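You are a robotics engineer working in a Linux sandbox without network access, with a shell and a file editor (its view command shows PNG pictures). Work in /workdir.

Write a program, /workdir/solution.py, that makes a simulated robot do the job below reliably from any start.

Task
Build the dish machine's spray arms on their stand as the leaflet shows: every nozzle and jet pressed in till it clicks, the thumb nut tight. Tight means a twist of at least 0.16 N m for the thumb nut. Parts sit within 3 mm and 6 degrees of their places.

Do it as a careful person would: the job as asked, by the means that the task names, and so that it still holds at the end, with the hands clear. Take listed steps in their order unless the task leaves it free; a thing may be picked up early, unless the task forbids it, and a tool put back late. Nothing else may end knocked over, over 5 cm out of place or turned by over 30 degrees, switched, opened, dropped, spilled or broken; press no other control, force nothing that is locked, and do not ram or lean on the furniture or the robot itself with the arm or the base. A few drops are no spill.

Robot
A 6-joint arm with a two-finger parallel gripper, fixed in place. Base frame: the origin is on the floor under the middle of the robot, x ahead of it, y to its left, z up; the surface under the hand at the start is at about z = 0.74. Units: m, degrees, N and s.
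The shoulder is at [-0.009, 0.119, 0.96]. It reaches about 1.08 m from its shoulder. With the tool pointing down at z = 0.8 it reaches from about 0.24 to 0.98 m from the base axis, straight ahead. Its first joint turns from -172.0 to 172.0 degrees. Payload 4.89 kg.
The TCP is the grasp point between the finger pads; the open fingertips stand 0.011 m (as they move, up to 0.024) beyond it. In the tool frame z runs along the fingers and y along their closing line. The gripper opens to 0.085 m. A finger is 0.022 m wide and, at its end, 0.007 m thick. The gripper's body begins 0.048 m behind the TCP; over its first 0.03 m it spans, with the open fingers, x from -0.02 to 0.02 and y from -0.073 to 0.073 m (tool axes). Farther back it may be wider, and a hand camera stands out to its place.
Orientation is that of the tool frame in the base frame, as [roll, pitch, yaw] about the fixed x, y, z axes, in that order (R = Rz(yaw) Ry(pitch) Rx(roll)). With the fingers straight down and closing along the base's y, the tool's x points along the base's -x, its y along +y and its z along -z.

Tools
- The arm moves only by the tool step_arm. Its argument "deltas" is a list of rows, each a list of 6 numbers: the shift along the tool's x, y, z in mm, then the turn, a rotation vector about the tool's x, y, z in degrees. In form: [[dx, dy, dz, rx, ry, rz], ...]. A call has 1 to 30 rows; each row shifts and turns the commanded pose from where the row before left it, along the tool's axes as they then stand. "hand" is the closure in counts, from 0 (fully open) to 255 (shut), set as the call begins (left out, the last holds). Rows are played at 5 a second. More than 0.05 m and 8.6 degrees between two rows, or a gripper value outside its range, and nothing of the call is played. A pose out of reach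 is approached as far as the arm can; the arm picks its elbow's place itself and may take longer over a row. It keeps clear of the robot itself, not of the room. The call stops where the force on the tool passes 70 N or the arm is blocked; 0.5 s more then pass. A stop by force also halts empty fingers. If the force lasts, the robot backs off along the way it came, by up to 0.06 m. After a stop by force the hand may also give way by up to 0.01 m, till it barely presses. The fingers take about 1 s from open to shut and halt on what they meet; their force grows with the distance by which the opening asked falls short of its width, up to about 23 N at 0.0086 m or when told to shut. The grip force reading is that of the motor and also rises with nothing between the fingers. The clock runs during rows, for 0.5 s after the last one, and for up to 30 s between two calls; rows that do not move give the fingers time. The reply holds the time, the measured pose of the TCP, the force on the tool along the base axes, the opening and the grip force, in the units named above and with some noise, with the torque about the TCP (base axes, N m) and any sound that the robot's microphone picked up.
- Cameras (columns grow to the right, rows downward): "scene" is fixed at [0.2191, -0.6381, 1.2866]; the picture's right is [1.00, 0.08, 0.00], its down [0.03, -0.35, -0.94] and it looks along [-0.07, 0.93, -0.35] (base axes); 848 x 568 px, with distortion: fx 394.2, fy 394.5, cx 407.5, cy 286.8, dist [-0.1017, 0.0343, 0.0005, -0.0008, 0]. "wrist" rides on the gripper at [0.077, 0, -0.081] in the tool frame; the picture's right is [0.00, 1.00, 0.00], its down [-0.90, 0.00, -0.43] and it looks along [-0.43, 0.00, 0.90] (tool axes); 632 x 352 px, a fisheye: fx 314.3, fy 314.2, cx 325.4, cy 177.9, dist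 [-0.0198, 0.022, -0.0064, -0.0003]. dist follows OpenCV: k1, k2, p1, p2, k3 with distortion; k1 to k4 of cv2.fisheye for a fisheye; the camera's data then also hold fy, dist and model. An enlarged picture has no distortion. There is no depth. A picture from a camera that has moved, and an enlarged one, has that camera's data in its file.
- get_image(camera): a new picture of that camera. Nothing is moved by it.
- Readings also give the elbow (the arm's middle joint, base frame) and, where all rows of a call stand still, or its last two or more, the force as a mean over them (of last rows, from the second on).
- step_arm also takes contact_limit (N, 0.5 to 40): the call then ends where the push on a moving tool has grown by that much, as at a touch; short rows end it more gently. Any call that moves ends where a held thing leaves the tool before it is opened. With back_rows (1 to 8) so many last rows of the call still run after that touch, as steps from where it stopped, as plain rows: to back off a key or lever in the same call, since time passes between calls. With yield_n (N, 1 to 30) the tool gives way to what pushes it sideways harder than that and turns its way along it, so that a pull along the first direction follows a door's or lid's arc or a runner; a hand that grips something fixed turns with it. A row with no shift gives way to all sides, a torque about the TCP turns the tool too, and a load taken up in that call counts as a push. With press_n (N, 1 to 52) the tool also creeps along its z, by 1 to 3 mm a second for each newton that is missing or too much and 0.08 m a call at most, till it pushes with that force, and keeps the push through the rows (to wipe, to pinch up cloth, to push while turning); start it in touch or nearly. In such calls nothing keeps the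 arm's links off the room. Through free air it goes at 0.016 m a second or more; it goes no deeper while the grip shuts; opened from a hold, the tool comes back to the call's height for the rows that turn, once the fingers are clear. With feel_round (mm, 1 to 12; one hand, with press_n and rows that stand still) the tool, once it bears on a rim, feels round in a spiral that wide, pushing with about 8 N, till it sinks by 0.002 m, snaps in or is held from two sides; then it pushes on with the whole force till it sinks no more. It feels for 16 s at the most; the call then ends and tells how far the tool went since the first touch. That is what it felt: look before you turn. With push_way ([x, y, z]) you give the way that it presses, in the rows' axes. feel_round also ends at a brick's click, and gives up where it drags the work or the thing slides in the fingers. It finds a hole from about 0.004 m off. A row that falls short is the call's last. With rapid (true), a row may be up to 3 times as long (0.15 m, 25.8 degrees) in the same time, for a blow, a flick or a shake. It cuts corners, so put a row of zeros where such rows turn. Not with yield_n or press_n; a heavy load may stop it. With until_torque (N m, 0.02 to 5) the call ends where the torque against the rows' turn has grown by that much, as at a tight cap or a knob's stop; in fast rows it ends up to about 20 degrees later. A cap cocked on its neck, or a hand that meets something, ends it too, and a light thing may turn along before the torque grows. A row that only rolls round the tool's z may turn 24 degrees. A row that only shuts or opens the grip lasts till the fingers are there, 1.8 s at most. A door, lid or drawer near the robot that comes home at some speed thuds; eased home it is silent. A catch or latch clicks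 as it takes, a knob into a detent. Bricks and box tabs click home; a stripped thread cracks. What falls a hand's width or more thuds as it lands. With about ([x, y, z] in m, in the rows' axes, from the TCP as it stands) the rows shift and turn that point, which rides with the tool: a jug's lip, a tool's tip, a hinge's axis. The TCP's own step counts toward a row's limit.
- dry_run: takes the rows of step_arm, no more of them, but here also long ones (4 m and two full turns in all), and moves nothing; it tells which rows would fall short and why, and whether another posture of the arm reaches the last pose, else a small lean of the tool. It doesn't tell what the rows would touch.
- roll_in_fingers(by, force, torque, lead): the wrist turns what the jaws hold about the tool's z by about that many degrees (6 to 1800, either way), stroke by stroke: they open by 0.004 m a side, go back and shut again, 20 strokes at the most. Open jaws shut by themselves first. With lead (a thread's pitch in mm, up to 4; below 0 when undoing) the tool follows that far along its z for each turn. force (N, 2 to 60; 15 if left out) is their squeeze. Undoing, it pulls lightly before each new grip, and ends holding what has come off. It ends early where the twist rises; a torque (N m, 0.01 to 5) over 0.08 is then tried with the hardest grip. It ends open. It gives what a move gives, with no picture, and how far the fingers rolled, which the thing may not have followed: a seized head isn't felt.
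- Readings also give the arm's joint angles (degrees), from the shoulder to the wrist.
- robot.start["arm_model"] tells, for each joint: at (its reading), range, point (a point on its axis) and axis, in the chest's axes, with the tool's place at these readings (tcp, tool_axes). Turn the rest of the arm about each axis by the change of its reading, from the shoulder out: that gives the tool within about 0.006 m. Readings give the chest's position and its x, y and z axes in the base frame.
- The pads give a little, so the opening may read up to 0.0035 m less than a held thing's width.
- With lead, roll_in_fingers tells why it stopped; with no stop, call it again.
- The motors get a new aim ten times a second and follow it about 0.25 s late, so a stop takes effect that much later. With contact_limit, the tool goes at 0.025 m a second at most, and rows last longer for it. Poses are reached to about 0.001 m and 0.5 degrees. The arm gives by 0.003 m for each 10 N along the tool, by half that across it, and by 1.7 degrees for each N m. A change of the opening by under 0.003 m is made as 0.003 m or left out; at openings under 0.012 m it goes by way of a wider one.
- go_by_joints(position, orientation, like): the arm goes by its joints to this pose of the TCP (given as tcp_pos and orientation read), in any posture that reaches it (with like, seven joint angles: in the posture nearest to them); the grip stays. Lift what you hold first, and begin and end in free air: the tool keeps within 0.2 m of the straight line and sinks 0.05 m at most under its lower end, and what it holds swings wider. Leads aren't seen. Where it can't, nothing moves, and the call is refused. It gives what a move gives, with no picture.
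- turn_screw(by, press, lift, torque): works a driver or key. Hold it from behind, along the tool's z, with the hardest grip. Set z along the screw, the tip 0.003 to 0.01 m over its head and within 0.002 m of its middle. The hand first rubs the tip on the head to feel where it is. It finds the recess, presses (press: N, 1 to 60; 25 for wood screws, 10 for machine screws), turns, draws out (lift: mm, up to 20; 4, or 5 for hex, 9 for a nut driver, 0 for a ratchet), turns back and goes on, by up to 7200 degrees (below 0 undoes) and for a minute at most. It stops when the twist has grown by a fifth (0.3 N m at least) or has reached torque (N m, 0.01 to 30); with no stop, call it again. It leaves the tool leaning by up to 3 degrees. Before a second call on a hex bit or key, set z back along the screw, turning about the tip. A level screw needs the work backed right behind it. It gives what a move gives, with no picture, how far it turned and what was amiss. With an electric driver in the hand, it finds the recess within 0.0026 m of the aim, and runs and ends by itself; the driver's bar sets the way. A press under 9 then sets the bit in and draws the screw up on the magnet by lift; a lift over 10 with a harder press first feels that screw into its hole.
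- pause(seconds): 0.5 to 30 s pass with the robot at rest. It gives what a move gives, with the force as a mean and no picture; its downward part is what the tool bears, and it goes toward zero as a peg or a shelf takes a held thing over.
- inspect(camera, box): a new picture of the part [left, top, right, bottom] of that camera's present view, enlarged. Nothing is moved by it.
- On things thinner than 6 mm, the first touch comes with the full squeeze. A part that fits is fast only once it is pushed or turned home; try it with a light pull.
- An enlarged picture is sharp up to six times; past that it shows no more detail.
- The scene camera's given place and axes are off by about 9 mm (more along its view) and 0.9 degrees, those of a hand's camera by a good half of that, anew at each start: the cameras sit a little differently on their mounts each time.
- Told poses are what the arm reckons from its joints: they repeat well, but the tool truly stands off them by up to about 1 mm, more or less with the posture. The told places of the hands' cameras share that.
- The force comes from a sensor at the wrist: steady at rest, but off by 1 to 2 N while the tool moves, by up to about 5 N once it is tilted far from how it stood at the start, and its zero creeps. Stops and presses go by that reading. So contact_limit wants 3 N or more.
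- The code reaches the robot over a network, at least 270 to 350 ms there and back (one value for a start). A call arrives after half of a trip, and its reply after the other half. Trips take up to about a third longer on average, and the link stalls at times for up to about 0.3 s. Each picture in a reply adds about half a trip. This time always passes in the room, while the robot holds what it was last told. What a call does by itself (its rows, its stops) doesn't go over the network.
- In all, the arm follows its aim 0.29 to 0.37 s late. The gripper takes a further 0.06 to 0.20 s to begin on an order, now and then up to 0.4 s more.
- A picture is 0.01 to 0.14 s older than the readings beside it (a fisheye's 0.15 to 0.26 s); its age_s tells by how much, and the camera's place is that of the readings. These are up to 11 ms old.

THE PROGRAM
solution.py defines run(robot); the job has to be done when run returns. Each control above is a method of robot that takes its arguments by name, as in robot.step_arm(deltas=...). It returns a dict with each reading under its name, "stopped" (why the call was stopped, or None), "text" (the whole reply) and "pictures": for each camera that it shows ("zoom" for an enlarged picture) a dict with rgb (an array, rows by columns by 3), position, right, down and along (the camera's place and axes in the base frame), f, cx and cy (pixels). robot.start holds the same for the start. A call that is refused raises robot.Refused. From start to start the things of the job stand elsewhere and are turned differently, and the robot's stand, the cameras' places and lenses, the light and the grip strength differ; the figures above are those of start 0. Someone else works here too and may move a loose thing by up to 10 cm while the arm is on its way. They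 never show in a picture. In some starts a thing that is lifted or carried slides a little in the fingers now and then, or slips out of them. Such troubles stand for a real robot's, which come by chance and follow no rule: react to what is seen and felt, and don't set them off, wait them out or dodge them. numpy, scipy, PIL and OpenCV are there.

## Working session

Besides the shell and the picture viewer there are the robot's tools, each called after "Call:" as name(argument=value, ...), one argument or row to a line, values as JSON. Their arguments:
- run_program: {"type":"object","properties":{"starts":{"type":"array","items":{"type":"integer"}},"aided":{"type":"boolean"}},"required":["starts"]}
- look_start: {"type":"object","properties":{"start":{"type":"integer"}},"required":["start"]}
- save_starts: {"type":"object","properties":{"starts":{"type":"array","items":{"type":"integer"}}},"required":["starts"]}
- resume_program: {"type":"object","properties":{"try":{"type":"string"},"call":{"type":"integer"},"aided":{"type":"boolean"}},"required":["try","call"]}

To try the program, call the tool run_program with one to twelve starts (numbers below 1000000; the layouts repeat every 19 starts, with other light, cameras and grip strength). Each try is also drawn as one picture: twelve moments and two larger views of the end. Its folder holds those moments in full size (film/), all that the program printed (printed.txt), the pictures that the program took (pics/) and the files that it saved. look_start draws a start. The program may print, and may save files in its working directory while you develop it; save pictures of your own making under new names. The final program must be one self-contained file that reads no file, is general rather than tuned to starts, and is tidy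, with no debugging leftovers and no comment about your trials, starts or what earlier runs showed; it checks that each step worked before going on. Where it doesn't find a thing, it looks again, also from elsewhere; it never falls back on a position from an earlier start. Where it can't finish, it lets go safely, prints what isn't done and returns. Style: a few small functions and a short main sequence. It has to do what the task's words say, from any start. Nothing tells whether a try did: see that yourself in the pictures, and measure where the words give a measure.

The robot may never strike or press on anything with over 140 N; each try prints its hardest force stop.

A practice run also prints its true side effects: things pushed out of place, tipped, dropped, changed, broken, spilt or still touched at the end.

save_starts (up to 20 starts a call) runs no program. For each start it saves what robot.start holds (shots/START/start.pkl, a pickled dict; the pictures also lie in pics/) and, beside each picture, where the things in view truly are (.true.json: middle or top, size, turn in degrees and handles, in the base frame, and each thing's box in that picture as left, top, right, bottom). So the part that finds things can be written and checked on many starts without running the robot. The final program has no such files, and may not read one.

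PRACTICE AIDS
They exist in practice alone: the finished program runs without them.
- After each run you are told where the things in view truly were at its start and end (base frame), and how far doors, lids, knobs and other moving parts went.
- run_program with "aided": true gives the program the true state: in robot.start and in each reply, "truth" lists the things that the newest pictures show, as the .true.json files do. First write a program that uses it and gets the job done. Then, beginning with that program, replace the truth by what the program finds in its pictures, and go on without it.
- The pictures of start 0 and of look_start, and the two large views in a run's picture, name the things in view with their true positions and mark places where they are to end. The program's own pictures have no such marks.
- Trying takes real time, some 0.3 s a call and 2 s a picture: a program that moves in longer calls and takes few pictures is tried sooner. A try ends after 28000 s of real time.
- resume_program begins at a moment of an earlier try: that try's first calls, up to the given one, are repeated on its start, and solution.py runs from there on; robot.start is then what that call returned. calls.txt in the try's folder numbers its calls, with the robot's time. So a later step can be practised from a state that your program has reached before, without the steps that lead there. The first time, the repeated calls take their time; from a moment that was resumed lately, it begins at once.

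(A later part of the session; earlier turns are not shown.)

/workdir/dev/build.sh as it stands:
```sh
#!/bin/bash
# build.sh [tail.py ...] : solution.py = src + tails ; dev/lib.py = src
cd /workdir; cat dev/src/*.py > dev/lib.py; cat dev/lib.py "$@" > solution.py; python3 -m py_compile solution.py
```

```bash
cd /workdir && cat dev/src/50_plan.py dev/src/55_grip.py
```

```text
# ---------------------------------------------------------------- planning

LINK_RADIUS = 50
BODY_SKIN = skin(BODY_BOXES, 13)
HOVER = 45
STEEPEST_LEAN = 72


@lru_cache
def finger_skin(opening, shut, spacing):
    return skin(finger_boxes(opening, shut), spacing)


def hand_skin(opening):
    return np.vstack([BODY_SKIN, finger_skin(round(opening), 0, 13)])


def in_batches(measure, tools):
    return np.concatenate([np.zeros(0)] + [measure(tools[i:i + 300].astype(np.float32))
                                           for i in range(0, len(tools), 300)])


def lean_of(tools):
    return angle_between(tools[..., :3, 2], -Z)


def turn_between(tools, other):
    traces = np.sum(tools[..., :3, :3] * other[:3, :3], axis=(-1, -2))
    return np.degrees(np.arccos(np.clip((traces - 1) / 2, -1, 1)))


class Planner:
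    """Judges tool poses against what is known of the bench."""

    def __init__(self, kinematics, bench):
        self.kinematics, self.bench = kinematics, bench

    def slack(self, tools):
        """The degrees left in the joints' ranges; negative out of reach or near the robot's own column."""
        joints, links = self.kinematics.solve(tools)
        apart = np.linalg.norm(links[..., :4, :2] - self.kinematics.base[:2], axis=-1).min(-1) > 230
        return np.where(apart, self.kinematics.slack(joints), -1.0)

    def strain(self, tools, headroom):
        """A cost for poses that are awkward there or that much higher up; infinite out of reach."""
        slack = np.minimum(self.slack(tools), self.slack(shifted(tools, headroom * Z)))
        cost = np.maximum(20 - slack, 0) / 4 + np.maximum(lean_of(tools) - 45, 0) / 8
        return np.where((slack > 3) & (lean_of(tools) < STEEPEST_LEAN), cost, np.inf)

    def rise(self, tools, points, relief, margin):
        """How far each pose must rise for the arm's links and these points of the tool to keep a margin."""
        def measure(batch):
            links = relief.gap(self.kinematics.solve(batch)[1], LINK_RADIUS + margin) - LINK_RADIUS
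            return margin - np.minimum(relief.gap(apply(batch, points), margin), links)
        return in_batches(measure, tools)

    def airspace(self):
        """The relief to travel over: nowhere lower than a loose part that may have been put there."""
        relief = self.bench.relief(self.bench.things)
        relief.heights = np.maximum(relief.heights, self.bench.level + 28)
        return relief

    def way(self, line, points):
        """Lifts a close-set line of poses over what is under it; returns the poses to play."""
        line = np.array(line)
        needed = line[:, 2, 3] + np.maximum(self.rise(line, points, self.airspace(), 14), 0)
        steps = np.abs(np.subtract.outer(np.arange(len(line)), np.arange(len(line))))
        lifted = line.copy()
        lifted[:, 2, 3] = (needed - 12 * np.maximum(steps - 2, 0)).max(1)
        if np.isnan(self.kinematics.solve(lifted)[0]).any():
            raise Trouble("no clear way is within reach")
        end = shifted(line[-1], (needed[-1] - line[-1, 2, 3]) * Z)
        poses = [line[0]]
        for target in [lifted[0], *lifted[:-1:2], lifted[-1], lifted[-1], end]:
            count = int(np.linalg.norm(target[:3, 3] - poses[-1][:3, 3]) / 46) + 1
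            poses += [between(poses[-1], target, (i + 1) / count) for i in range(count)]
        return poses[1:]

    def viewpoint(self, target, distance, slant, camera, joints, eyes):
        """A clear pose that shows the target at about that slant, and not as from the camera's recent places."""
        headings, leans, gazes = grid(np.arange(-150, 151, 30), (-25, -10, 5, 20, 35), (3, 14, 25))
        headings = headings + heading_of(target)
        rays = aimed(target, headings, leans + gazes)[:, :3, 2]
        tools = aimed(target - distance * rays, headings, leans) @ pose(-camera.on_tool[:3, 3])
        relief = self.airspace()
        clear = (self.slack(tools) > 8) & (self.rise(tools, hand_skin(FULL_OPENING), relief, 14) <= 0)
        if not clear.any():
            raise Trouble("there is no clear viewpoint")
        sight = target - np.arange(56, 160, 8)[:, None] * rays[:, None]
        effort = np.abs(self.kinematics.solve(tools)[0] - joints).max(1)
        cost = np.abs(np.abs(leans + gazes) - slant) + effort / 8 + 40 * (relief.gap(sight, 14) < 0)
        cost += sum(10 * np.exp(-(angle_between(rays, target - eye) / 22) ** 2) for eye in eyes)
        return tools[np.argmin(np.where(clear, cost, np.inf))]


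class Site:
    """The surroundings of a place where the fingers have to work."""

    def __init__(self, planner, things, around):
        self.planner, self.coarse = planner, planner.bench.relief(things)
        self.fine = planner.bench.relief(things, around)

    def finger_rise(self, tools, opening, shut, margin):
        points = finger_skin(opening, shut, 4)
        return 1.0 - in_batches(lambda batch: self.fine.gap(apply(batch, points), margin), tools)

    def body_rise(self, tools, margin=8):
        return self.planner.rise(tools, BODY_SKIN, self.coarse, margin)


class Berth(Site):
    """A place for a part, with the poses that the part may take there."""

    def __init__(self, planner, things, kind, poses, headroom=HOVER, short=(1, 6), steepest=STEEPEST_LEAN):
        """short: how far above the place the hand may have to stop, by the plan and at the worst."""
        super().__init__(planner, things, apply(poses[0], kind.middle))
        self.kind, self.poses, self.headroom, self.short, self.steepest = kind, poses, headroom, short, steepest

    def tools(self, held):
        """The tool poses that put a part so held in the berth. A round part may be taken to face any way."""
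        if self.kind.faces != 2:
            held = held @ flat_pose((0, 0, 0), heading_of(held[1, :3]) - 90)
        tools = self.poses @ inverse(held)
        return tools[lean_of(tools) < self.steepest]

    def best(self, held, near=None):
        """The cost of the best of those tool poses, that pose, and how far above it the hand has to stop.

        With near, the pose of a hand that already holds the part, less is asked of the fit.
        """
        tools, planning = self.tools(held), near is None
        tools = tools[lean_of(tools) < self.steepest - 3 * planning]
        cost = self.planner.strain(tools, self.headroom) + 3 * (tools[:, 2, 0] < -0.2)
        tools, cost = tools[np.isfinite(cost)], cost[np.isfinite(cost)]
        if not len(tools):
            return np.inf, None, 0
        width = np.ptp(apply(held, np.vstack(self.kind.solids))[:, 1]).round()
        short, roomy = (np.maximum(self.finger_rise(tools, width + 8, width, margin), 0) for margin in (1.5, 4))
        cost += short / 2 + 3 * (roomy > short) + (0 if planning else turn_between(tools, near) / 30)
        cost += 2 * (self.body_rise(tools, 12) > short)
        cost[(short > self.short[not planning]) | (self.body_rise(tools, 8 if planning else 4) > short)] = np.inf
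        return cost.min(), tools[cost.argmin()], short[cost.argmin()]


def pad_cover(kind, held):
    """The mm of a part's side that lie between the pads, for each of its poses in the tool's frame."""
    along = np.arange(-84, 85, 6) if kind in ARMS else [0]
    x, z = grid(along, np.arange(kind.band[0] + 0.25, kind.band[1], 0.5))
    points = apply(held, np.c_[x, 0 * x, z]).reshape(len(held), len(along), len(z) // len(along), 3)
    inside = (np.abs(points[..., 0]) < PAD_HALF - 1) & (points[..., 2] < fingertip(kind.width) - 0.5)
    return inside.sum(-1).max(-1) / 2


def upward(tools):
    """The steepest way up along the pads."""
    return unit(Z - tools[:, 2:3, 1] * tools[:, :3, 1])


def side_grips(thing):
    """Tool poses that pinch a part's sides from every direction and reach as deep as is of use."""
    kind, up = thing.kind, thing.pose[2, :3]
    length = kind.band[1] - kind.band[0]
    if thing.lies:
        spins, shifts, depth = heading_of(up) + np.array([0, 180]), np.arange(-24, 25, 1.5), kind.width / 2
    else:
        spins = np.arange(0, 360, 360 / kind.faces) if kind.faces else heading_of(up) + np.arange(0, 360, 15)
        shifts, depth = np.arange(-2, 3) * 4, min(length, 16) - length / 2
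    spin, slant, shift = grid(spins, np.arange(-180, 180, 7.5), np.arange(-60, 61, 10) if kind in ARMS else shifts)
    return reaching(thing.pose @ aimed(kind.middle, spin, slant), shift, depth, kind.width)


def rough_grips(thing, width):
    """Tool poses that close on a part of that width from any side, however it then turns in the fingers."""
    heading, roll, lean, shift = grid(heading_of(thing.axis) + np.arange(3.75, 360, 7.5), (-10, 0, 10),
                                      np.arange(-52.5, 53, 7.5), (-6, 0, 6))
    tools = pose(thing.centre, turn(Z, heading) @ turn(X, roll)) @ aimed((0, 0, 0), 0, lean)
    return reaching(tools, shift, thing.kind.width / 2, width)


def reaching(tools, shift, depth, width):
    """Shifts tool poses level along the pads, and sets the fingertips that deep under the TCP's place."""
    tools = shifted(tools, shift[:, None] * np.cross(tools[:, :3, 1], upward(tools)) - depth * upward(tools))
    return tools[lean_of(tools) < 55] @ pose(-fingertip(width) * Z)


def rough_cost(thing, tools):
    """Prefers grips that have the part's centre well inside the pads."""
    centre = apply(inverse(tools), thing.centre)
    inset = np.minimum(PAD_HALF - np.abs(centre[:, 0]), fingertip(thing.kind.width) - centre[:, 2])
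    return np.where(inset > 2, 9 + np.maximum(7 - inset, 0) + 10 * np.abs(tools[:, 2, 1]), np.inf)


def side_cost(thing, tools):
    """Prefers grips that cover much of the part near its middle, with the camera looking along its axis."""
    kind, held = thing.kind, inverse(tools) @ thing.pose
    cover, middle = pad_cover(kind, held), apply(held, kind.middle)
    cost = np.maximum(min(kind.band[1] - kind.band[0] - 3, 12) - cover, 0) + 2 * np.maximum(6 - cover, 0)
    cost += np.abs(middle[:, 0]) / 8
    if kind in PLUGS:
        corners = apply(inverse(held), box((-PAD_HALF, PAD_HALF), (0,), (fingertip(kind.width),)))
        cost += np.maximum(kind.band[0] - corners[..., 2].min(1) - 2, 0) / 2
    else:
        slant = np.degrees(np.arctan2(held[:, 0, 2], np.abs(held[:, 2, 2])))
        cost += np.abs(slant - (0 if kind is NUT else 30)) / 8
    return np.where(cover >= 3.5, cost, np.inf)


@dataclass
class Grip:
    tool: np.ndarray
    opening: float
    cost: float
    rough: bool = False


def clear_grips(planner, things, thing, rough=False):
    """The grips on a part that touch nothing else, best first."""
    site, grips = Site(planner, [other for other in things if other is not thing], thing.middle), []
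    site.coarse, shut = planner.bench.relief(things), thing.kind.width
    width = round(2 * np.linalg.norm(np.vstack(thing.solids) - thing.centre, axis=1).max()) if rough else shut
    poses = rough_grips(thing, width) if rough else side_grips(thing)
    poses = poses[np.isfinite(planner.strain(poses, HOVER))]
    for room, margin, penalty in ((2, 2, 0), (1, 1, 3)) if rough else ((5, 3, 0), (3, 1.5, 3)):
        opening = width + 2 * room
        rise = site.finger_rise(poses, opening, shut, margin)
        tools = shifted(poses, upward(poses) * (np.maximum(rise, 0) / upward(poses)[:, 2])[:, None])[rise < 25]
        cost = (rough_cost if rough else side_cost)(thing, tools) + planner.strain(tools, HOVER) + penalty
        tools, cost = tools[np.isfinite(cost)], cost[np.isfinite(cost)]
        clear = (site.body_rise(tools, 4 if rough and penalty else 8) <= 0) & (site.finger_rise(tools, opening, shut, margin) < 0.3)
        grips += [Grip(tool, opening, value, rough) for tool, value in zip(tools[clear], cost[clear])]
    return sorted(grips, key=lambda grip: grip.cost)


def choose_grip(grips, thing, berth):
    """The best of the grips with which the part can also be put in the berth; None if there is none."""
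    best, least = None, np.inf
    for grip in islice((grip for grip in grips if len(berth.tools(inverse(grip.tool) @ thing.pose))), 200):
        if grip.cost < least - 1:
            cost = grip.cost + berth.best(inverse(grip.tool) @ thing.pose)[0]
            if cost < least:
                best, least = replace(grip, cost=cost), cost
    return best


def seats(bench, kind):
    """The poses in which the things of one kind are to end."""
    carrier = PLUGS.get(kind, kind)
    base = bench.stand @ flat_pose(carrier.seat * Z, 90 if carrier is RINSE_ARM else 0)
    if kind not in PLUGS:
        return [base]
    return [base @ pose((x, 0, kind.seat - carrier.seat)) for x in sorted(carrier.holes, key=abs)]


def built_before(bench, kind):
    """The things that will be on the stand when the turn of this kind comes."""
    return [Thing(earlier, seat, True) for earlier in ORDER[:ORDER.index(kind)] for seat in seats(bench, earlier)]


def seat_berth(planner, things, kind, seat):
    poses = seat @ flat_pose((0, 0, 0), np.arange(0, 360, 180 if kind in ARMS else 15))
    if kind in PLUGS:
        return Berth(planner, things, kind, poses, short=(5, 6.5))
    if kind is SLEEVE:
        poses = np.vstack([poses, poses @ pose(kind.height * Z, turn(X, 180))])
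    return Berth(planner, things, kind, poses, SPINDLE.height - kind.seat + HOVER, steepest=9 if kind is NUT else 53)


def spare_berths(planner, things, thing):
    """Free places on the bench, best first, where a part can be laid so that it is then easy to grip."""
    bench, kind = planner.bench, thing.kind
    lying = kind in PLUGS or (kind is SLEEVE and thing.lies)
    rests = pose(Z * kind.width / 2, turn(Y, 90) @ turn(Z, [0, 180])) if lying else pose(kind.middle)[None]
    rests = flat_pose((0, 0, 0), np.arange(0, 360, 20))[:, None] @ rests @ pose(-kind.middle)
    relief = bench.relief(things + built_before(bench, NUT))
    relief.heights[bench.bare == 0] += 2
    spots = bench.patch.points(np.argwhere(bench.bare[::6, ::6])[:, ::-1] * 6, bench.level)
    cost = np.linalg.norm(spots - thing.middle, axis=1) / 100 + np.abs(np.linalg.norm(spots[:, :2], axis=1) - 660) / 50
    cost += sum(2 * (relief.near(spots, margin) > bench.level + 1) for margin in (56, 72, 96))
    cost += np.maximum(-50 - heading_of(spots), 0) / 3
    cost[relief.near(spots, 40) > bench.level + 1] = np.inf
    for _ in range(12):
        spot = spots[cost.argmin()]
        if np.isinf(cost.min()):
            return
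        cost[np.linalg.norm(spots - spot, axis=1) < 70] = np.inf
        poses = shifted(rests, spot).reshape(-1, 4, 4)
        later = poses[:, None] @ aimed(kind.middle, [0, 180], -50 if lying else -30) @ pose(-fingertip(kind.width) * Z)
        later = later[np.arange(len(poses)), lean_of(later).argmin(1)]
        easy = (planner.strain(later, HOVER) < 1) & (planner.rise(shifted(later, 12 * Z), BODY_SKIN, relief, 14) <= 0)
        easy &= relief.near(apply(poses, skin(kind.solids, 10)), 24).max(1) < bench.level + 1
        if easy.any():
            yield Berth(planner, things, kind, poses[easy], short=(1, 30))
```

```bash
cd /workdir && cat dev/src/60_job.py
```

```text
# ---------------------------------------------------------------- looking around

class Worker:
    """The arm at the bench: it knows what is there and what it holds, and finds its own way."""

    def __init__(self, robot):
        self.arm, self.rng = Arm(robot), np.random.default_rng(0)
        self.bench = self.planner = self.held = None
        self.eyes = deque(maxlen=4)

    def travel(self, goal, opening=None):
        """Goes to the goal, or to the lowest pose above it that is well clear of everything."""
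        points = [hand_skin(max(self.arm.opening, opening or 0))]
        if self.held:
            points.append(apply(self.held.pose, skin(self.held.kind.solids, 10)))
        line = [self.arm.aim, *self.arm.line(self.arm.aim, goal, stride=20)]
        self.arm.land(self.planner.way(line, np.vstack(points)), opening)

    def holds(self):
        return self.held is not None and self.arm.opening > 4

    def check_hold(self):
        if not self.holds():
            raise Trouble(f"the {self.held.kind.name} is not in the fingers")

    def view(self, target, distance, half_width, slant):
        """A picture of a place from a clear viewpoint."""
        arm = self.arm
        tool = self.planner.viewpoint(target, distance, slant, arm.camera, arm.joints, self.eyes)
        self.eyes.append(apply(tool, arm.camera.on_tool[:3, 3]))
        self.travel(tool, FULL_OPENING)
        return arm.picture(target, half_width)

    def look(self, target, distance=240, half_width=110, slant=12):
        """Takes a picture of a place and notes the small parts that it shows."""
        view = self.view(target, distance, half_width, slant)
        self.bench.update(view)
        return view


def high_pose(heading):
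    """A pose well above the bench from which the camera looks out along a heading."""
    return aimed(turn(Z, heading) @ X * 540 + Z * (BENCH_LEVEL + 400), heading, 12)


def from_above(arm, heading, radii, half_width):
    """Pictures of places along a heading, taken from high up; none if the arm cannot turn that far."""
    try:
        arm.move(high_pose(heading), FULL_OPENING)
    except Trouble:
        return []
    return [arm.picture(turn(Z, heading) @ X * radius + Z * BENCH_LEVEL, half_width) for radius in radii]


def find_stand(arm):
    views = [arm.picture(apply(arm.pose, 350 * Z), 450)]
    ahead = heading_of(arm.pose[:3, 3])
    for heading in (None, 0, 40, -40, 75, -75):
        if heading is not None:
            views += from_above(arm, heading + ahead / 4, [600], 500)
        arm.camera.balance(views)
        stand = find_large(views[-1:], STAND, [], Patch(views[-1].tool[:3, 3], 700, 4), BENCH_LEVEL)
        if stand:
            return stand
    raise Trouble("the stand was not found")


def touch_level(arm, stand):
    """The height of the bench, from a light touch on the tip of the spindle."""
    tip = apply(stand.pose, Z * (SPINDLE.height + fingertip(0)))
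    arm.move(aimed(tip + 60 * Z, heading_of(tip), 0), 0)
    arm.move(shifted(arm.aim, -45 * Z))
    short = arm.descend(shifted(arm.aim, -25 * Z), limit=4)
    level = arm.pose[2, 3] - fingertip(0) - SPINDLE.height
    arm.lift(80)
    if short < 3:
        raise Trouble("the spindle is not where the pictures put it")
    return level


def calibrate(arm, stand):
    """Views the stand from several sides and solves for its pose and the camera's mount together."""
    target, views = stand.pose[:3, 3] + 30 * Z, []
    for heading, lean, gaze, distance in ((140, 0, 18, 330), (70, -15, 5, 300), (0, 25, 5, 350),
                                          (-140, -10, 10, 330), (-70, 10, 20, 330), (0, -20, 25, 290)):
        heading += heading_of(target)
        eye = target - distance * aimed(target, heading, lean + gaze)[:3, 2]
        arm.move(aimed(eye, heading, lean) @ pose(-arm.camera.on_tool[:3, 3]), FULL_OPENING)
        views.append(arm.picture(target, 190))
    hidden, heading = [view.hand for view in views], heading_of(stand.pose[:3, 0])
    stand.pose, support = fit(views, STAND, flat_pose([*stand.pose[:2, 3], BENCH_LEVEL], heading), (15, 2, 0.1, 3),
                              (24, 20, 16, 12, 12, 8, 5, 3, 2), hidden, calibrate=True)
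    if support < 0.5:
        raise Trouble("the stand could not be measured")
    guess = flat_pose([*stand.pose[:2, 3], touch_level(arm, stand)], heading_of(stand.pose[:3, 0]))
    stand.pose, _ = fit(views, STAND, guess, (2, 0.01, 0.002, 1), (3, 2, 2, 1, 1), hidden, calibrate=True)
    return views


def sweep(worker, views=()):
    """Maps the whole bench from above."""
    bench, views = worker.bench, list(views)
    headings = heading_of(bench.stand[:3, 3]) + np.arange(-2, 3) * 26 + worker.rng.uniform(-6, 6)
    worker.travel(high_pose(heading_of(worker.arm.pose[:3, 3])), FULL_OPENING)
    for heading in headings:
        views += from_above(worker.arm, heading, (520, 860), 290)
    bench.chart(views)
    for view in views:
        bench.update(view)


def look_closer(worker):
    """Takes a close picture of every part that has only been glimpsed, and drops those that do not bear it out."""
    bench = worker.bench
    for _ in range(40):
        glimpsed = [thing for thing in bench.loose(*SMALL) if not thing.is_sure]
        if not glimpsed:
            break
        thing = min(glimpsed, key=lambda thing: np.linalg.norm(thing.middle - worker.arm.pose[:3, 3]))
        for slant in (25 if thing.kind is SLEEVE else 12, 35):
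            if thing in bench.things and not thing.is_sure:
                with suppress(Trouble):
                    worker.look(thing.middle, slant=slant)
        if thing in bench.things and not thing.is_sure:
            bench.things.remove(thing)
    for kind in DRAB:
        for thing in sorted(bench.loose(kind), key=lambda thing: thing.quality)[:-1]:
            bench.things.remove(thing)


def search(worker, kind, thorough):
    """Looks for missing parts of one kind: where one was last seen, from above and, if thorough, all over."""
    bench = worker.bench
    last = np.r_[bench.last_seen.get(kind, bench.stand[:3, 3])[:2], bench.level + 10]
    spots = bench.patch.points(np.argwhere(bench.top[10::45, 10::45])[:, ::-1] * 45 + 10, bench.level + 10)
    spots = sorted(spots, key=lambda spot: np.linalg.norm(spot - last)) if thorough else []
    looks = [(last, 330, 190, slant) for slant in (15, 40, 40, 40)] + [None] + [(spot, 280, 150, 30) for spot in spots]
    for look in [None] * 3 if kind in ARMS else looks:
        if len(bench.loose(kind)) >= bench.lacking(kind):
            break
        with suppress(Trouble):
            worker.look(*look) if look else sweep(worker)
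        look_closer(worker)
    bench.last_seen.pop(kind, None)


def take_stock(worker):
    """Looks for the parts that have gone missing since the last time."""
    look_closer(worker)
    for kind in list(worker.bench.last_seen):
        search(worker, kind, thorough=False)


def survey(worker):
    """Finds the stand, calibrates the camera on it, maps the bench and finds the parts."""
    stand = find_stand(worker.arm)
    views = calibrate(worker.arm, stand)
    worker.bench = Bench(stand)
    worker.planner = Planner(worker.arm.kinematics, worker.bench)
    sweep(worker, views)
    look_closer(worker)
    for kind in ORDER:
        search(worker, kind, thorough=True)


def measure_arm(worker, thing):
    """Measures an arm on the bench; returns it, or None if it is not there."""
    bench, view = worker.bench, worker.look(thing.middle, 370, 270)
    found = find_large([view], thing.kind, bench.others(thing), Patch(thing.middle, 340, 3), bench.level)
    if found:
        thing.pose, thing.view = found.pose, view
    return found and thing


def measure_small(worker, thing):
    """Measures the part of that kind that is at about that place from two sides; None if they do not agree."""
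    bench, kind, views, guesses = worker.bench, thing.kind, [], []
    for slant in (45, 22 if kind is SLEEVE else 10):
        views.append(worker.look(thing.middle, 220, 90, slant))
        thing = bench.nearest(kind, thing.middle, 25)
        if not thing:
            return None
        guesses.append(thing.pose)
    hidden = [view.cover(bench.others(thing), thing.middle[2]) for view in views]
    doubt = (3, 0.5, 1, 10) if kind is NUT else (3, 2, 12, 10)
    T, quality = max((fit(views, kind, guess, doubt, (5, 3, 2, 1.2), hidden) for guess in guesses),
                     key=lambda result: result[1])
    if quality < 0.55:
        return None
    thing.pose, thing.view, thing.quality = T, views[-1], quality
    return thing


def examine(worker, thing):
    """Looks closely at a part before it is gripped; returns it as it is now."""
    for _ in range(3):
        with suppress(Trouble):
            found = (measure_arm if thing.kind in ARMS else measure_small)(worker, thing)
            if found:
                found.tries = thing.tries + 1
                return found
        if thing not in worker.bench.things:
            break
    else:
        worker.bench.forget(thing)
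    if thing.kind in DRAB:
        worker.bench.phantoms.append(thing)
    raise Trouble(f"the {thing.kind.name} is no longer there")
```

```bash
cd /workdir && cat dev/src/70_handle.py; dev/build.sh dev/tails/log.py dev/tails/trace.py
```

```text
# ---------------------------------------------------------------- handling one part

DETENT = 5.0
THREAD_LEAD = 1.5
NUT_TORQUE = 0.3


def measure_again(worker, thing):
    """Measures a part in a picture from where the hand is, together with the last view of it."""
    kind, others = thing.kind, worker.bench.others(thing)
    views = [thing.view, worker.arm.picture(thing.middle, 170 if kind in ARMS else 45)]
    hidden = [view.cover(others, thing.middle[2]) for view in views]
    doubt = (2, 0.1, 0.05, 1) if kind in ARMS else (2, 0.5, 1 if kind is NUT else 3, 4)
    in_sight = kind in ARMS or likeness(views[1], kind, thing.pose, False, hidden[1])[1] > 0.3
    if in_sight and fit(views[1:], kind, thing.pose, doubt, (3, 2, 1.2), hidden[1:])[1] < 0.35:
        raise Trouble(f"the {kind.name} is not where it was")
    thing.pose, _ = fit(views, kind, thing.pose, doubt, (3, 2, 1.2, 1), hidden)


def fit_in_hand(view, held):
    """The pose of a held part in the tool's frame and its quality: as before, unless a slide explains it better."""
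    kind, width = held.kind, held.kind.width - 1
    hidden = view.mask([apply(view.tool, solid) for solid in finger_boxes(width, width)])

    def refit(slide, tilt, doubt):
        guess = pose(held.middle + slide * unit(X + 0.76 * Z), turn(Y, tilt)) @ shifted(held.pose, -held.middle)
        T, quality = fit([view], kind.glossy, view.tool @ guess, doubt, (4, 3, 2, 1.2, 0.8), [hidden], view.tool[:3, 1])
        return inverse(view.tool) @ T, quality

    T, quality = refit(0, 0, (0.4, 1, 0.5, 0.1))
    moved = np.linalg.norm(apply(T, kind.middle) - held.middle) > 1.6
    if quality > 0.8 and not moved:
        return T, quality
    slid = max((refit(slide, tilt, (3, 1, 1, 5)) for slide, tilt in product((0, -6, 6), (0, -15, 15))),
               key=lambda result: round(result[1], 2))
    return slid if slid[1] > quality + (-0.02 if moved else 0.1) else (T, quality)


def measure_in_hand(worker):
    """Finds how the part sits between the fingers; returns the picture."""
    arm, held, kind = worker.arm, worker.held, worker.held.kind
    worker.check_hold()
    if not -4.5 < arm.opening - kind.width < 2.5:
        raise Trouble(f"the {kind.name} is not held by its sides")
    view = arm.picture(apply(arm.pose, held.middle), 120 if kind in ARMS else 45)
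    T, held.quality = fit_in_hand(view, held)
    if held.quality < 0.4:
        raise Trouble(f"the {kind.name} does not sit well in the fingers")
    held.pose = T
    return view


def take(worker, thing, grip):
    """Grips a part that has just been examined, and lifts it."""
    arm, kind = worker.arm, thing.kind
    worker.travel(shifted(grip.tool, HOVER * Z), FULL_OPENING)
    planned = thing.middle, inverse(thing.pose) @ grip.tool
    measure_again(worker, thing)
    tool = shifted(grip.tool, thing.middle - planned[0]) if grip.rough else thing.pose @ planned[1]
    worker.travel(shifted(tool, 25 * Z), grip.opening)
    if arm.descend(tool) > 3:
        raise Trouble(f"the fingers met something over the {kind.name}")
    arm.set_opening(0)
    held = inverse(arm.pose) @ thing.pose
    worker.held = Thing(kind, shifted(held, -apply(held, kind.middle)[1] * Y))
    worker.bench.forget(thing)
    worker.check_hold()
    arm.lift(30)
    if not grip.rough:
        measure_in_hand(worker)


def aim_for(worker, berth):
    """The tool pose that puts the held part in the berth, and how far above it the hand has to stop."""
    cost, tool, short = berth.best(worker.held.pose, near=worker.arm.pose)
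    if np.isinf(cost):
        raise Trouble(f"the {berth.kind.name} cannot be put down the way it is held")
    return tool, short


def let_go(worker):
    """Opens the fingers a little and lifts them clear."""
    worker.arm.set_opening(worker.arm.opening + 9)
    worker.held = None
    worker.arm.lift(30)


def lay_down(worker, berth):
    """Sets the held part down on the bench by feel, and notes where it is then."""
    arm = worker.arm
    worker.travel(aim_for(worker, berth)[0])
    with suppress(Trouble):
        measure_in_hand(worker)
    worker.check_hold()
    tool, short = aim_for(worker, berth)
    worker.travel(tool)
    if not 1.5 < arm.descend(shifted(tool, -10 * Z), limit=4) < short + 24:
        raise Trouble(f"the bench was not felt under the {berth.kind.name}")
    worker.check_hold()
    worker.bench.things.append(Thing(berth.kind, tool @ worker.held.pose))
    let_go(worker)


def hole_shift(worker, view, kind, seat):
    """How far the picture shows an arm's hole to be from its place in the plan."""
    carrier = worker.bench.of(PLUGS[kind])[0]
    hidden = view.cover(worker.bench.others(carrier) + [Thing(kind, view.tool @ worker.held.pose)], carrier.top)
    T, support = fit([view], carrier.kind, carrier.pose, (1.5, 1, 0.02, 0.5), (3, 2, 1.2, 1), [hidden])
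    return (T @ inverse(carrier.pose) @ seat - seat)[:3, 3] * [1, 1, 0] * (support > 0.4)


def likeliest_offset(misses):
    """Where a hole most probably is, given the offsets at which it was not."""
    cells = np.stack(grid(np.linspace(-4, 4, 33), np.linspace(-4, 4, 33), [0]), 1)
    chance = np.exp(-dot(cells, cells) / 2.5)
    for miss in misses:
        chance *= 1 - 0.9 * np.exp(-(np.linalg.norm((cells - miss)[:, :2], axis=1) / 0.9) ** 4)
    return cells[chance.argmax()]


def sink(arm, goal, enough):
    """Lowers the tool as long as it gains depth, giving way to chamfers; returns the mm that are left."""
    left = arm.descend(goal, limit=4)
    for _ in range(12):
        if left < min(enough, 1):
            break
        before, left = left, arm.descend(shifted(arm.aim, (goal - arm.aim)[2, 3] * Z), limit=5)
        if before - left < 0.35:
            break
    return left


def work_in(worker, tool, enough):
    """Lowers the held part toward a pose, and tries beside it where it sticks; True if it gets low enough."""
    arm, goal, misses = worker.arm, tool, []
    for attempt in range(10):
        left = sink(arm, goal, enough)
        worker.check_hold()
        if left < enough:
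            return True
        enough = min(enough, left - 1.2)
        if worker.held.kind in ARMS and left < 18:
            spindle, angle = worker.bench.stand[:3, 3], 0.7 * (attempt // 2 + 1) * (-1) ** attempt
            goal = pose(spindle, turn(Z, angle)) @ shifted(tool, -spindle)
        else:
            misses.append((arm.pose - tool)[:3, 3])
            goal = shifted(tool, likeliest_offset(misses))
        arm.land([shifted(arm.aim, 4 * Z), shifted(goal, (left + 2.5) * Z)])
    return False


def insert(worker, berth):
    """Puts the held part over its seat and lowers it there."""
    arm, kind = worker.arm, berth.kind
    entry = kind.band[0] if kind in PLUGS else SPINDLE.height - kind.seat
    for _ in range(4):
        worker.travel(shifted(aim_for(worker, berth)[0], (entry + 20) * Z))
        view = measure_in_hand(worker)
        tool, short = aim_for(worker, berth)
        if turn_between(tool, arm.pose) > 10:
            continue
        if kind in PLUGS:
            tool = shifted(tool, hole_shift(worker, view, kind, berth.poses[0]))
        arm.move(shifted(tool, (entry + 4) * Z))
        depth = max(short, 2) if kind in PLUGS else short - 1
        enough = entry - 1.8 if kind in PLUGS else entry - 3.5 if kind is NUT else short + 4
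        if work_in(worker, shifted(tool, depth * Z), enough - depth):
            return let_go(worker)
        arm.lift(max(tool[2, 3] + entry + 20 - arm.pose[2, 3], 20))
    raise Trouble(f"the {kind.name} would not go in")


def height_over_seat(worker, kind, seat):
    """Looks for a part on a seat; returns how many mm above home it is, or None if there is none."""
    bench, middle = worker.bench, apply(seat, kind.middle)
    doubt = (0.7, 3, 4, 25) if kind in PLUGS else (0.3, 3, 0.5, 0.5) if kind in ARMS else (0.5, 3, 1, 25)
    for _ in range(2):
        view = worker.view(middle, *((330, 200) if kind in ARMS else (200, 50)), slant=40)
        hidden, results = view.cover([thing for thing in bench.things if thing.kind is not kind or thing.seated],
                                     middle[2] + 3), []
        for height in (0, 4, 8, 12):
            T, quality = fit([view], kind, shifted(seat, height * Z), doubt, (3, 2, 1.2), [hidden])
            if kind.tint:
                quality *= likeness(view, kind, T, blobs(view, kind, hidden), hidden)[0]
            results.append((quality * (np.linalg.norm((T - seat)[:2, 3]) < 3), (T - seat)[2, 3]))
        quality, height = max(results)
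        if quality > 0.4:
            return height
    bench.update(view)
    return None


def reach_from_above(worker, place, opening, headings):
    """Brings the hand, pointing straight down, over a place on the stand; returns the pose to go down to."""
    tools = aimed(place + fingertip(opening) * Z, headings, 0)
    site = Site(worker.planner, worker.bench.things, place)
    cost = worker.planner.strain(tools, HOVER) + turn_between(tools, worker.arm.pose) / 60
    cost[np.maximum(site.finger_rise(tools, opening, opening, 3), site.body_rise(tools)) > 0] = np.inf
    if np.isinf(cost.min()):
        raise Trouble("there is no room for the hand")
    worker.travel(tools[cost.argmin()], opening)
    return tools[cost.argmin()]


def press_home(worker, kind, seat):
    """Pushes a nozzle or jet with the shut fingertips until it has clicked."""
    arm = worker.arm
    tool = reach_from_above(worker, apply(seat, kind.height * Z), 0, np.arange(0, 360, 15))
    arm.heard.clear()
    if not -1.5 < arm.descend(shifted(tool, -3 * Z), limit=4) - 3 < DETENT + 3:
        raise Trouble(f"no {kind.name} stands in the hole")
    for force in (20, 28, 38):
        arm.push(force)
        home = arm.pose[2, 3] - tool[2, 3] < 1.8
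        if home and arm.heard:
            break
    arm.lift(50)
    if not home:
        raise Trouble(f"the {kind.name} did not click home")


def tighten(worker, seat, height):
    """Screws the nut down until it takes the torque, and sees that it is down then."""
    arm = worker.arm
    tool = reach_from_above(worker, apply(seat, (height + 4) * Z), NUT.width + 12, np.arange(0, 360, 15))
    if arm.descend(tool) > 3:
        raise Trouble("the fingers met something over the thumb nut")
    tight = any("torque" in (arm.call("roll_in_fingers", by=1800, force=15, torque=NUT_TORQUE, lead=THREAD_LEAD) or "")
                for _ in range(4))
    arm.lift(50)
    height = height_over_seat(worker, NUT, seat)
    if not tight or height is None or height > 3.5:
        raise Trouble("the thumb nut is not tight on its seat")


# ---------------------------------------------------------------- the job

def set_aside(worker, thing):
    """Moves a part that has just been examined to a free place where it is easy to grip; False if it is hemmed in."""
    planner, bench = worker.planner, worker.bench
    for rough in (False,) if thing.kind in ARMS else (False, True):
        grips = clear_grips(planner, bench.things, thing, rough)
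        for berth in spare_berths(planner, bench.others(thing), thing) if grips else ():
            grip = choose_grip(grips, thing, berth)
            if grip:
                take(worker, thing, grip)
                lay_down(worker, berth)
                return True
    return False


def bring_into_the_open(worker, thing):
    """Sets a part aside or, if it is hemmed in, one of its neighbours."""
    if set_aside(worker, thing):
        return
    distances = {other: np.linalg.norm(other.middle - thing.middle) for other in worker.bench.loose(*SMALL)}
    for other in sorted(distances, key=distances.get):
        if 0 < distances[other] < 80 and set_aside(worker, examine(worker, other)):
            return
    raise Trouble(f"there is no room to grip the {thing.kind.name}")


def recover(worker, trouble):
    """After a step has failed: gets the hand clear and empty, and notes where a lost part may be."""
    arm, bench = worker.arm, worker.bench
    print(f"Trying again, as {trouble}.")
    arm.lift(30)
    if worker.holds():
        for berth in spare_berths(worker.planner, bench.things, Thing(worker.held.kind, arm.pose @ worker.held.pose)):
            if worker.holds():
                with suppress(Trouble):
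                    lay_down(worker, berth)
    if worker.holds():
        raise Trouble(f"the {worker.held.kind.name} could not be put down")
    if worker.held:
        bench.last_seen[worker.held.kind], worker.held = apply(arm.pose, worker.held.middle), None


def is_in_the_way(worker, thing):
    """Whether a part would be hard to see or to grip once the things before it are on the stand."""
    bench = worker.bench
    built = built_before(bench, thing.kind)
    if thing.middle[2] > bench.level + 45:
        return True
    if bench.relief(built).near(thing.middle, 110) < bench.level + 40:
        return False
    grips = clear_grips(worker.planner, bench.of(STAND, SPINDLE, BOARD, LEAFLET) + built, thing)
    return not grips or grips[0].cost > 6 or bench.relief(built).near(thing.middle, 24) > bench.level + 40


def clear_the_stand(worker):
    """Moves the parts aside that the arms would come to lie over."""
    for _ in range(24):
        waiting = [thing for thing in worker.bench.loose(*SMALL) if thing.tries < 3 and is_in_the_way(worker, thing)]
        if not waiting:
            return
        try:
            bring_into_the_open(worker, examine(worker, min(waiting, key=lambda thing: thing.tries)))
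        except Trouble as trouble:
            recover(worker, trouble)
            take_stock(worker)


def deliver(worker, kind, seat):
    """Brings a loose part of that kind to the seat, by way of a better place on the bench if need be."""
    planner, bench = worker.planner, worker.bench

    def plan(thing):
        berth = seat_berth(planner, bench.others(thing), kind, seat)
        return berth, choose_grip(clear_grips(planner, bench.things, thing), thing, berth)

    for patience in (9, 12, 20):
        if not bench.loose(kind):
            search(worker, kind, thorough=True)
        if not bench.loose(kind):
            raise Trouble(f"no loose {kind.name} was found")
        thing = min(bench.loose(kind), key=lambda thing: getattr(plan(thing)[1], "cost", 30) + 10 * thing.tries)
        thing = examine(worker, thing)
        berth, grip = plan(thing)
        if grip and grip.cost < patience:
            take(worker, thing, grip)
            return insert(worker, berth)
        bring_into_the_open(worker, thing)
    raise Trouble(f"the {kind.name} could not be brought to its place")


def make_fast(worker, kind, seat, height):
    """Finishes a part that is that many mm above its seat."""
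    if height is None:
        raise Trouble(f"the {kind.name} is not on its seat")
    if kind in PLUGS:
        press_home(worker, kind, seat)
    elif kind is NUT:
        tighten(worker, seat, height)
    elif height > 4:
        raise Trouble(f"the {kind.name} is not down on its seat")


def install(worker, kind, seat):
    """Seats one part and makes it fast, checking each step and trying again where one fails."""
    for attempt in range(10):
        try:
            height = height_over_seat(worker, kind, seat) if attempt else None
            if height is None:
                if attempt % 4 == 3:
                    sweep(worker)
                take_stock(worker)
                clear_the_stand(worker)
                deliver(worker, kind, seat)
                height = height_over_seat(worker, kind, seat)
            make_fast(worker, kind, seat, height)
            return worker.bench.add_seated(Thing(kind, seat, seated=True))
        except Trouble as trouble:
            recover(worker, trouble)
    raise Trouble(f"the {kind.name} could not be fitted")


def stand_clear(worker):
    """Takes the hand up and away from the work."""
    with suppress(Trouble):
        if worker.bench:
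            worker.travel(high_pose(heading_of(worker.arm.pose[:3, 3])))


def run(robot):
    worker = Worker(robot)
    try:
        survey(worker)
        for kind in ORDER:
            for seat in seats(worker.bench, kind):
                install(worker, kind, seat)
        print("The spray arms are built.")
    except Trouble as trouble:
        left = [kind.name for kind in ORDER if not worker.bench or worker.bench.lacking(kind)]
        print(f"Stopped, as {trouble}. Not done: {', '.join(left)}.")
    stand_clear(worker)
```

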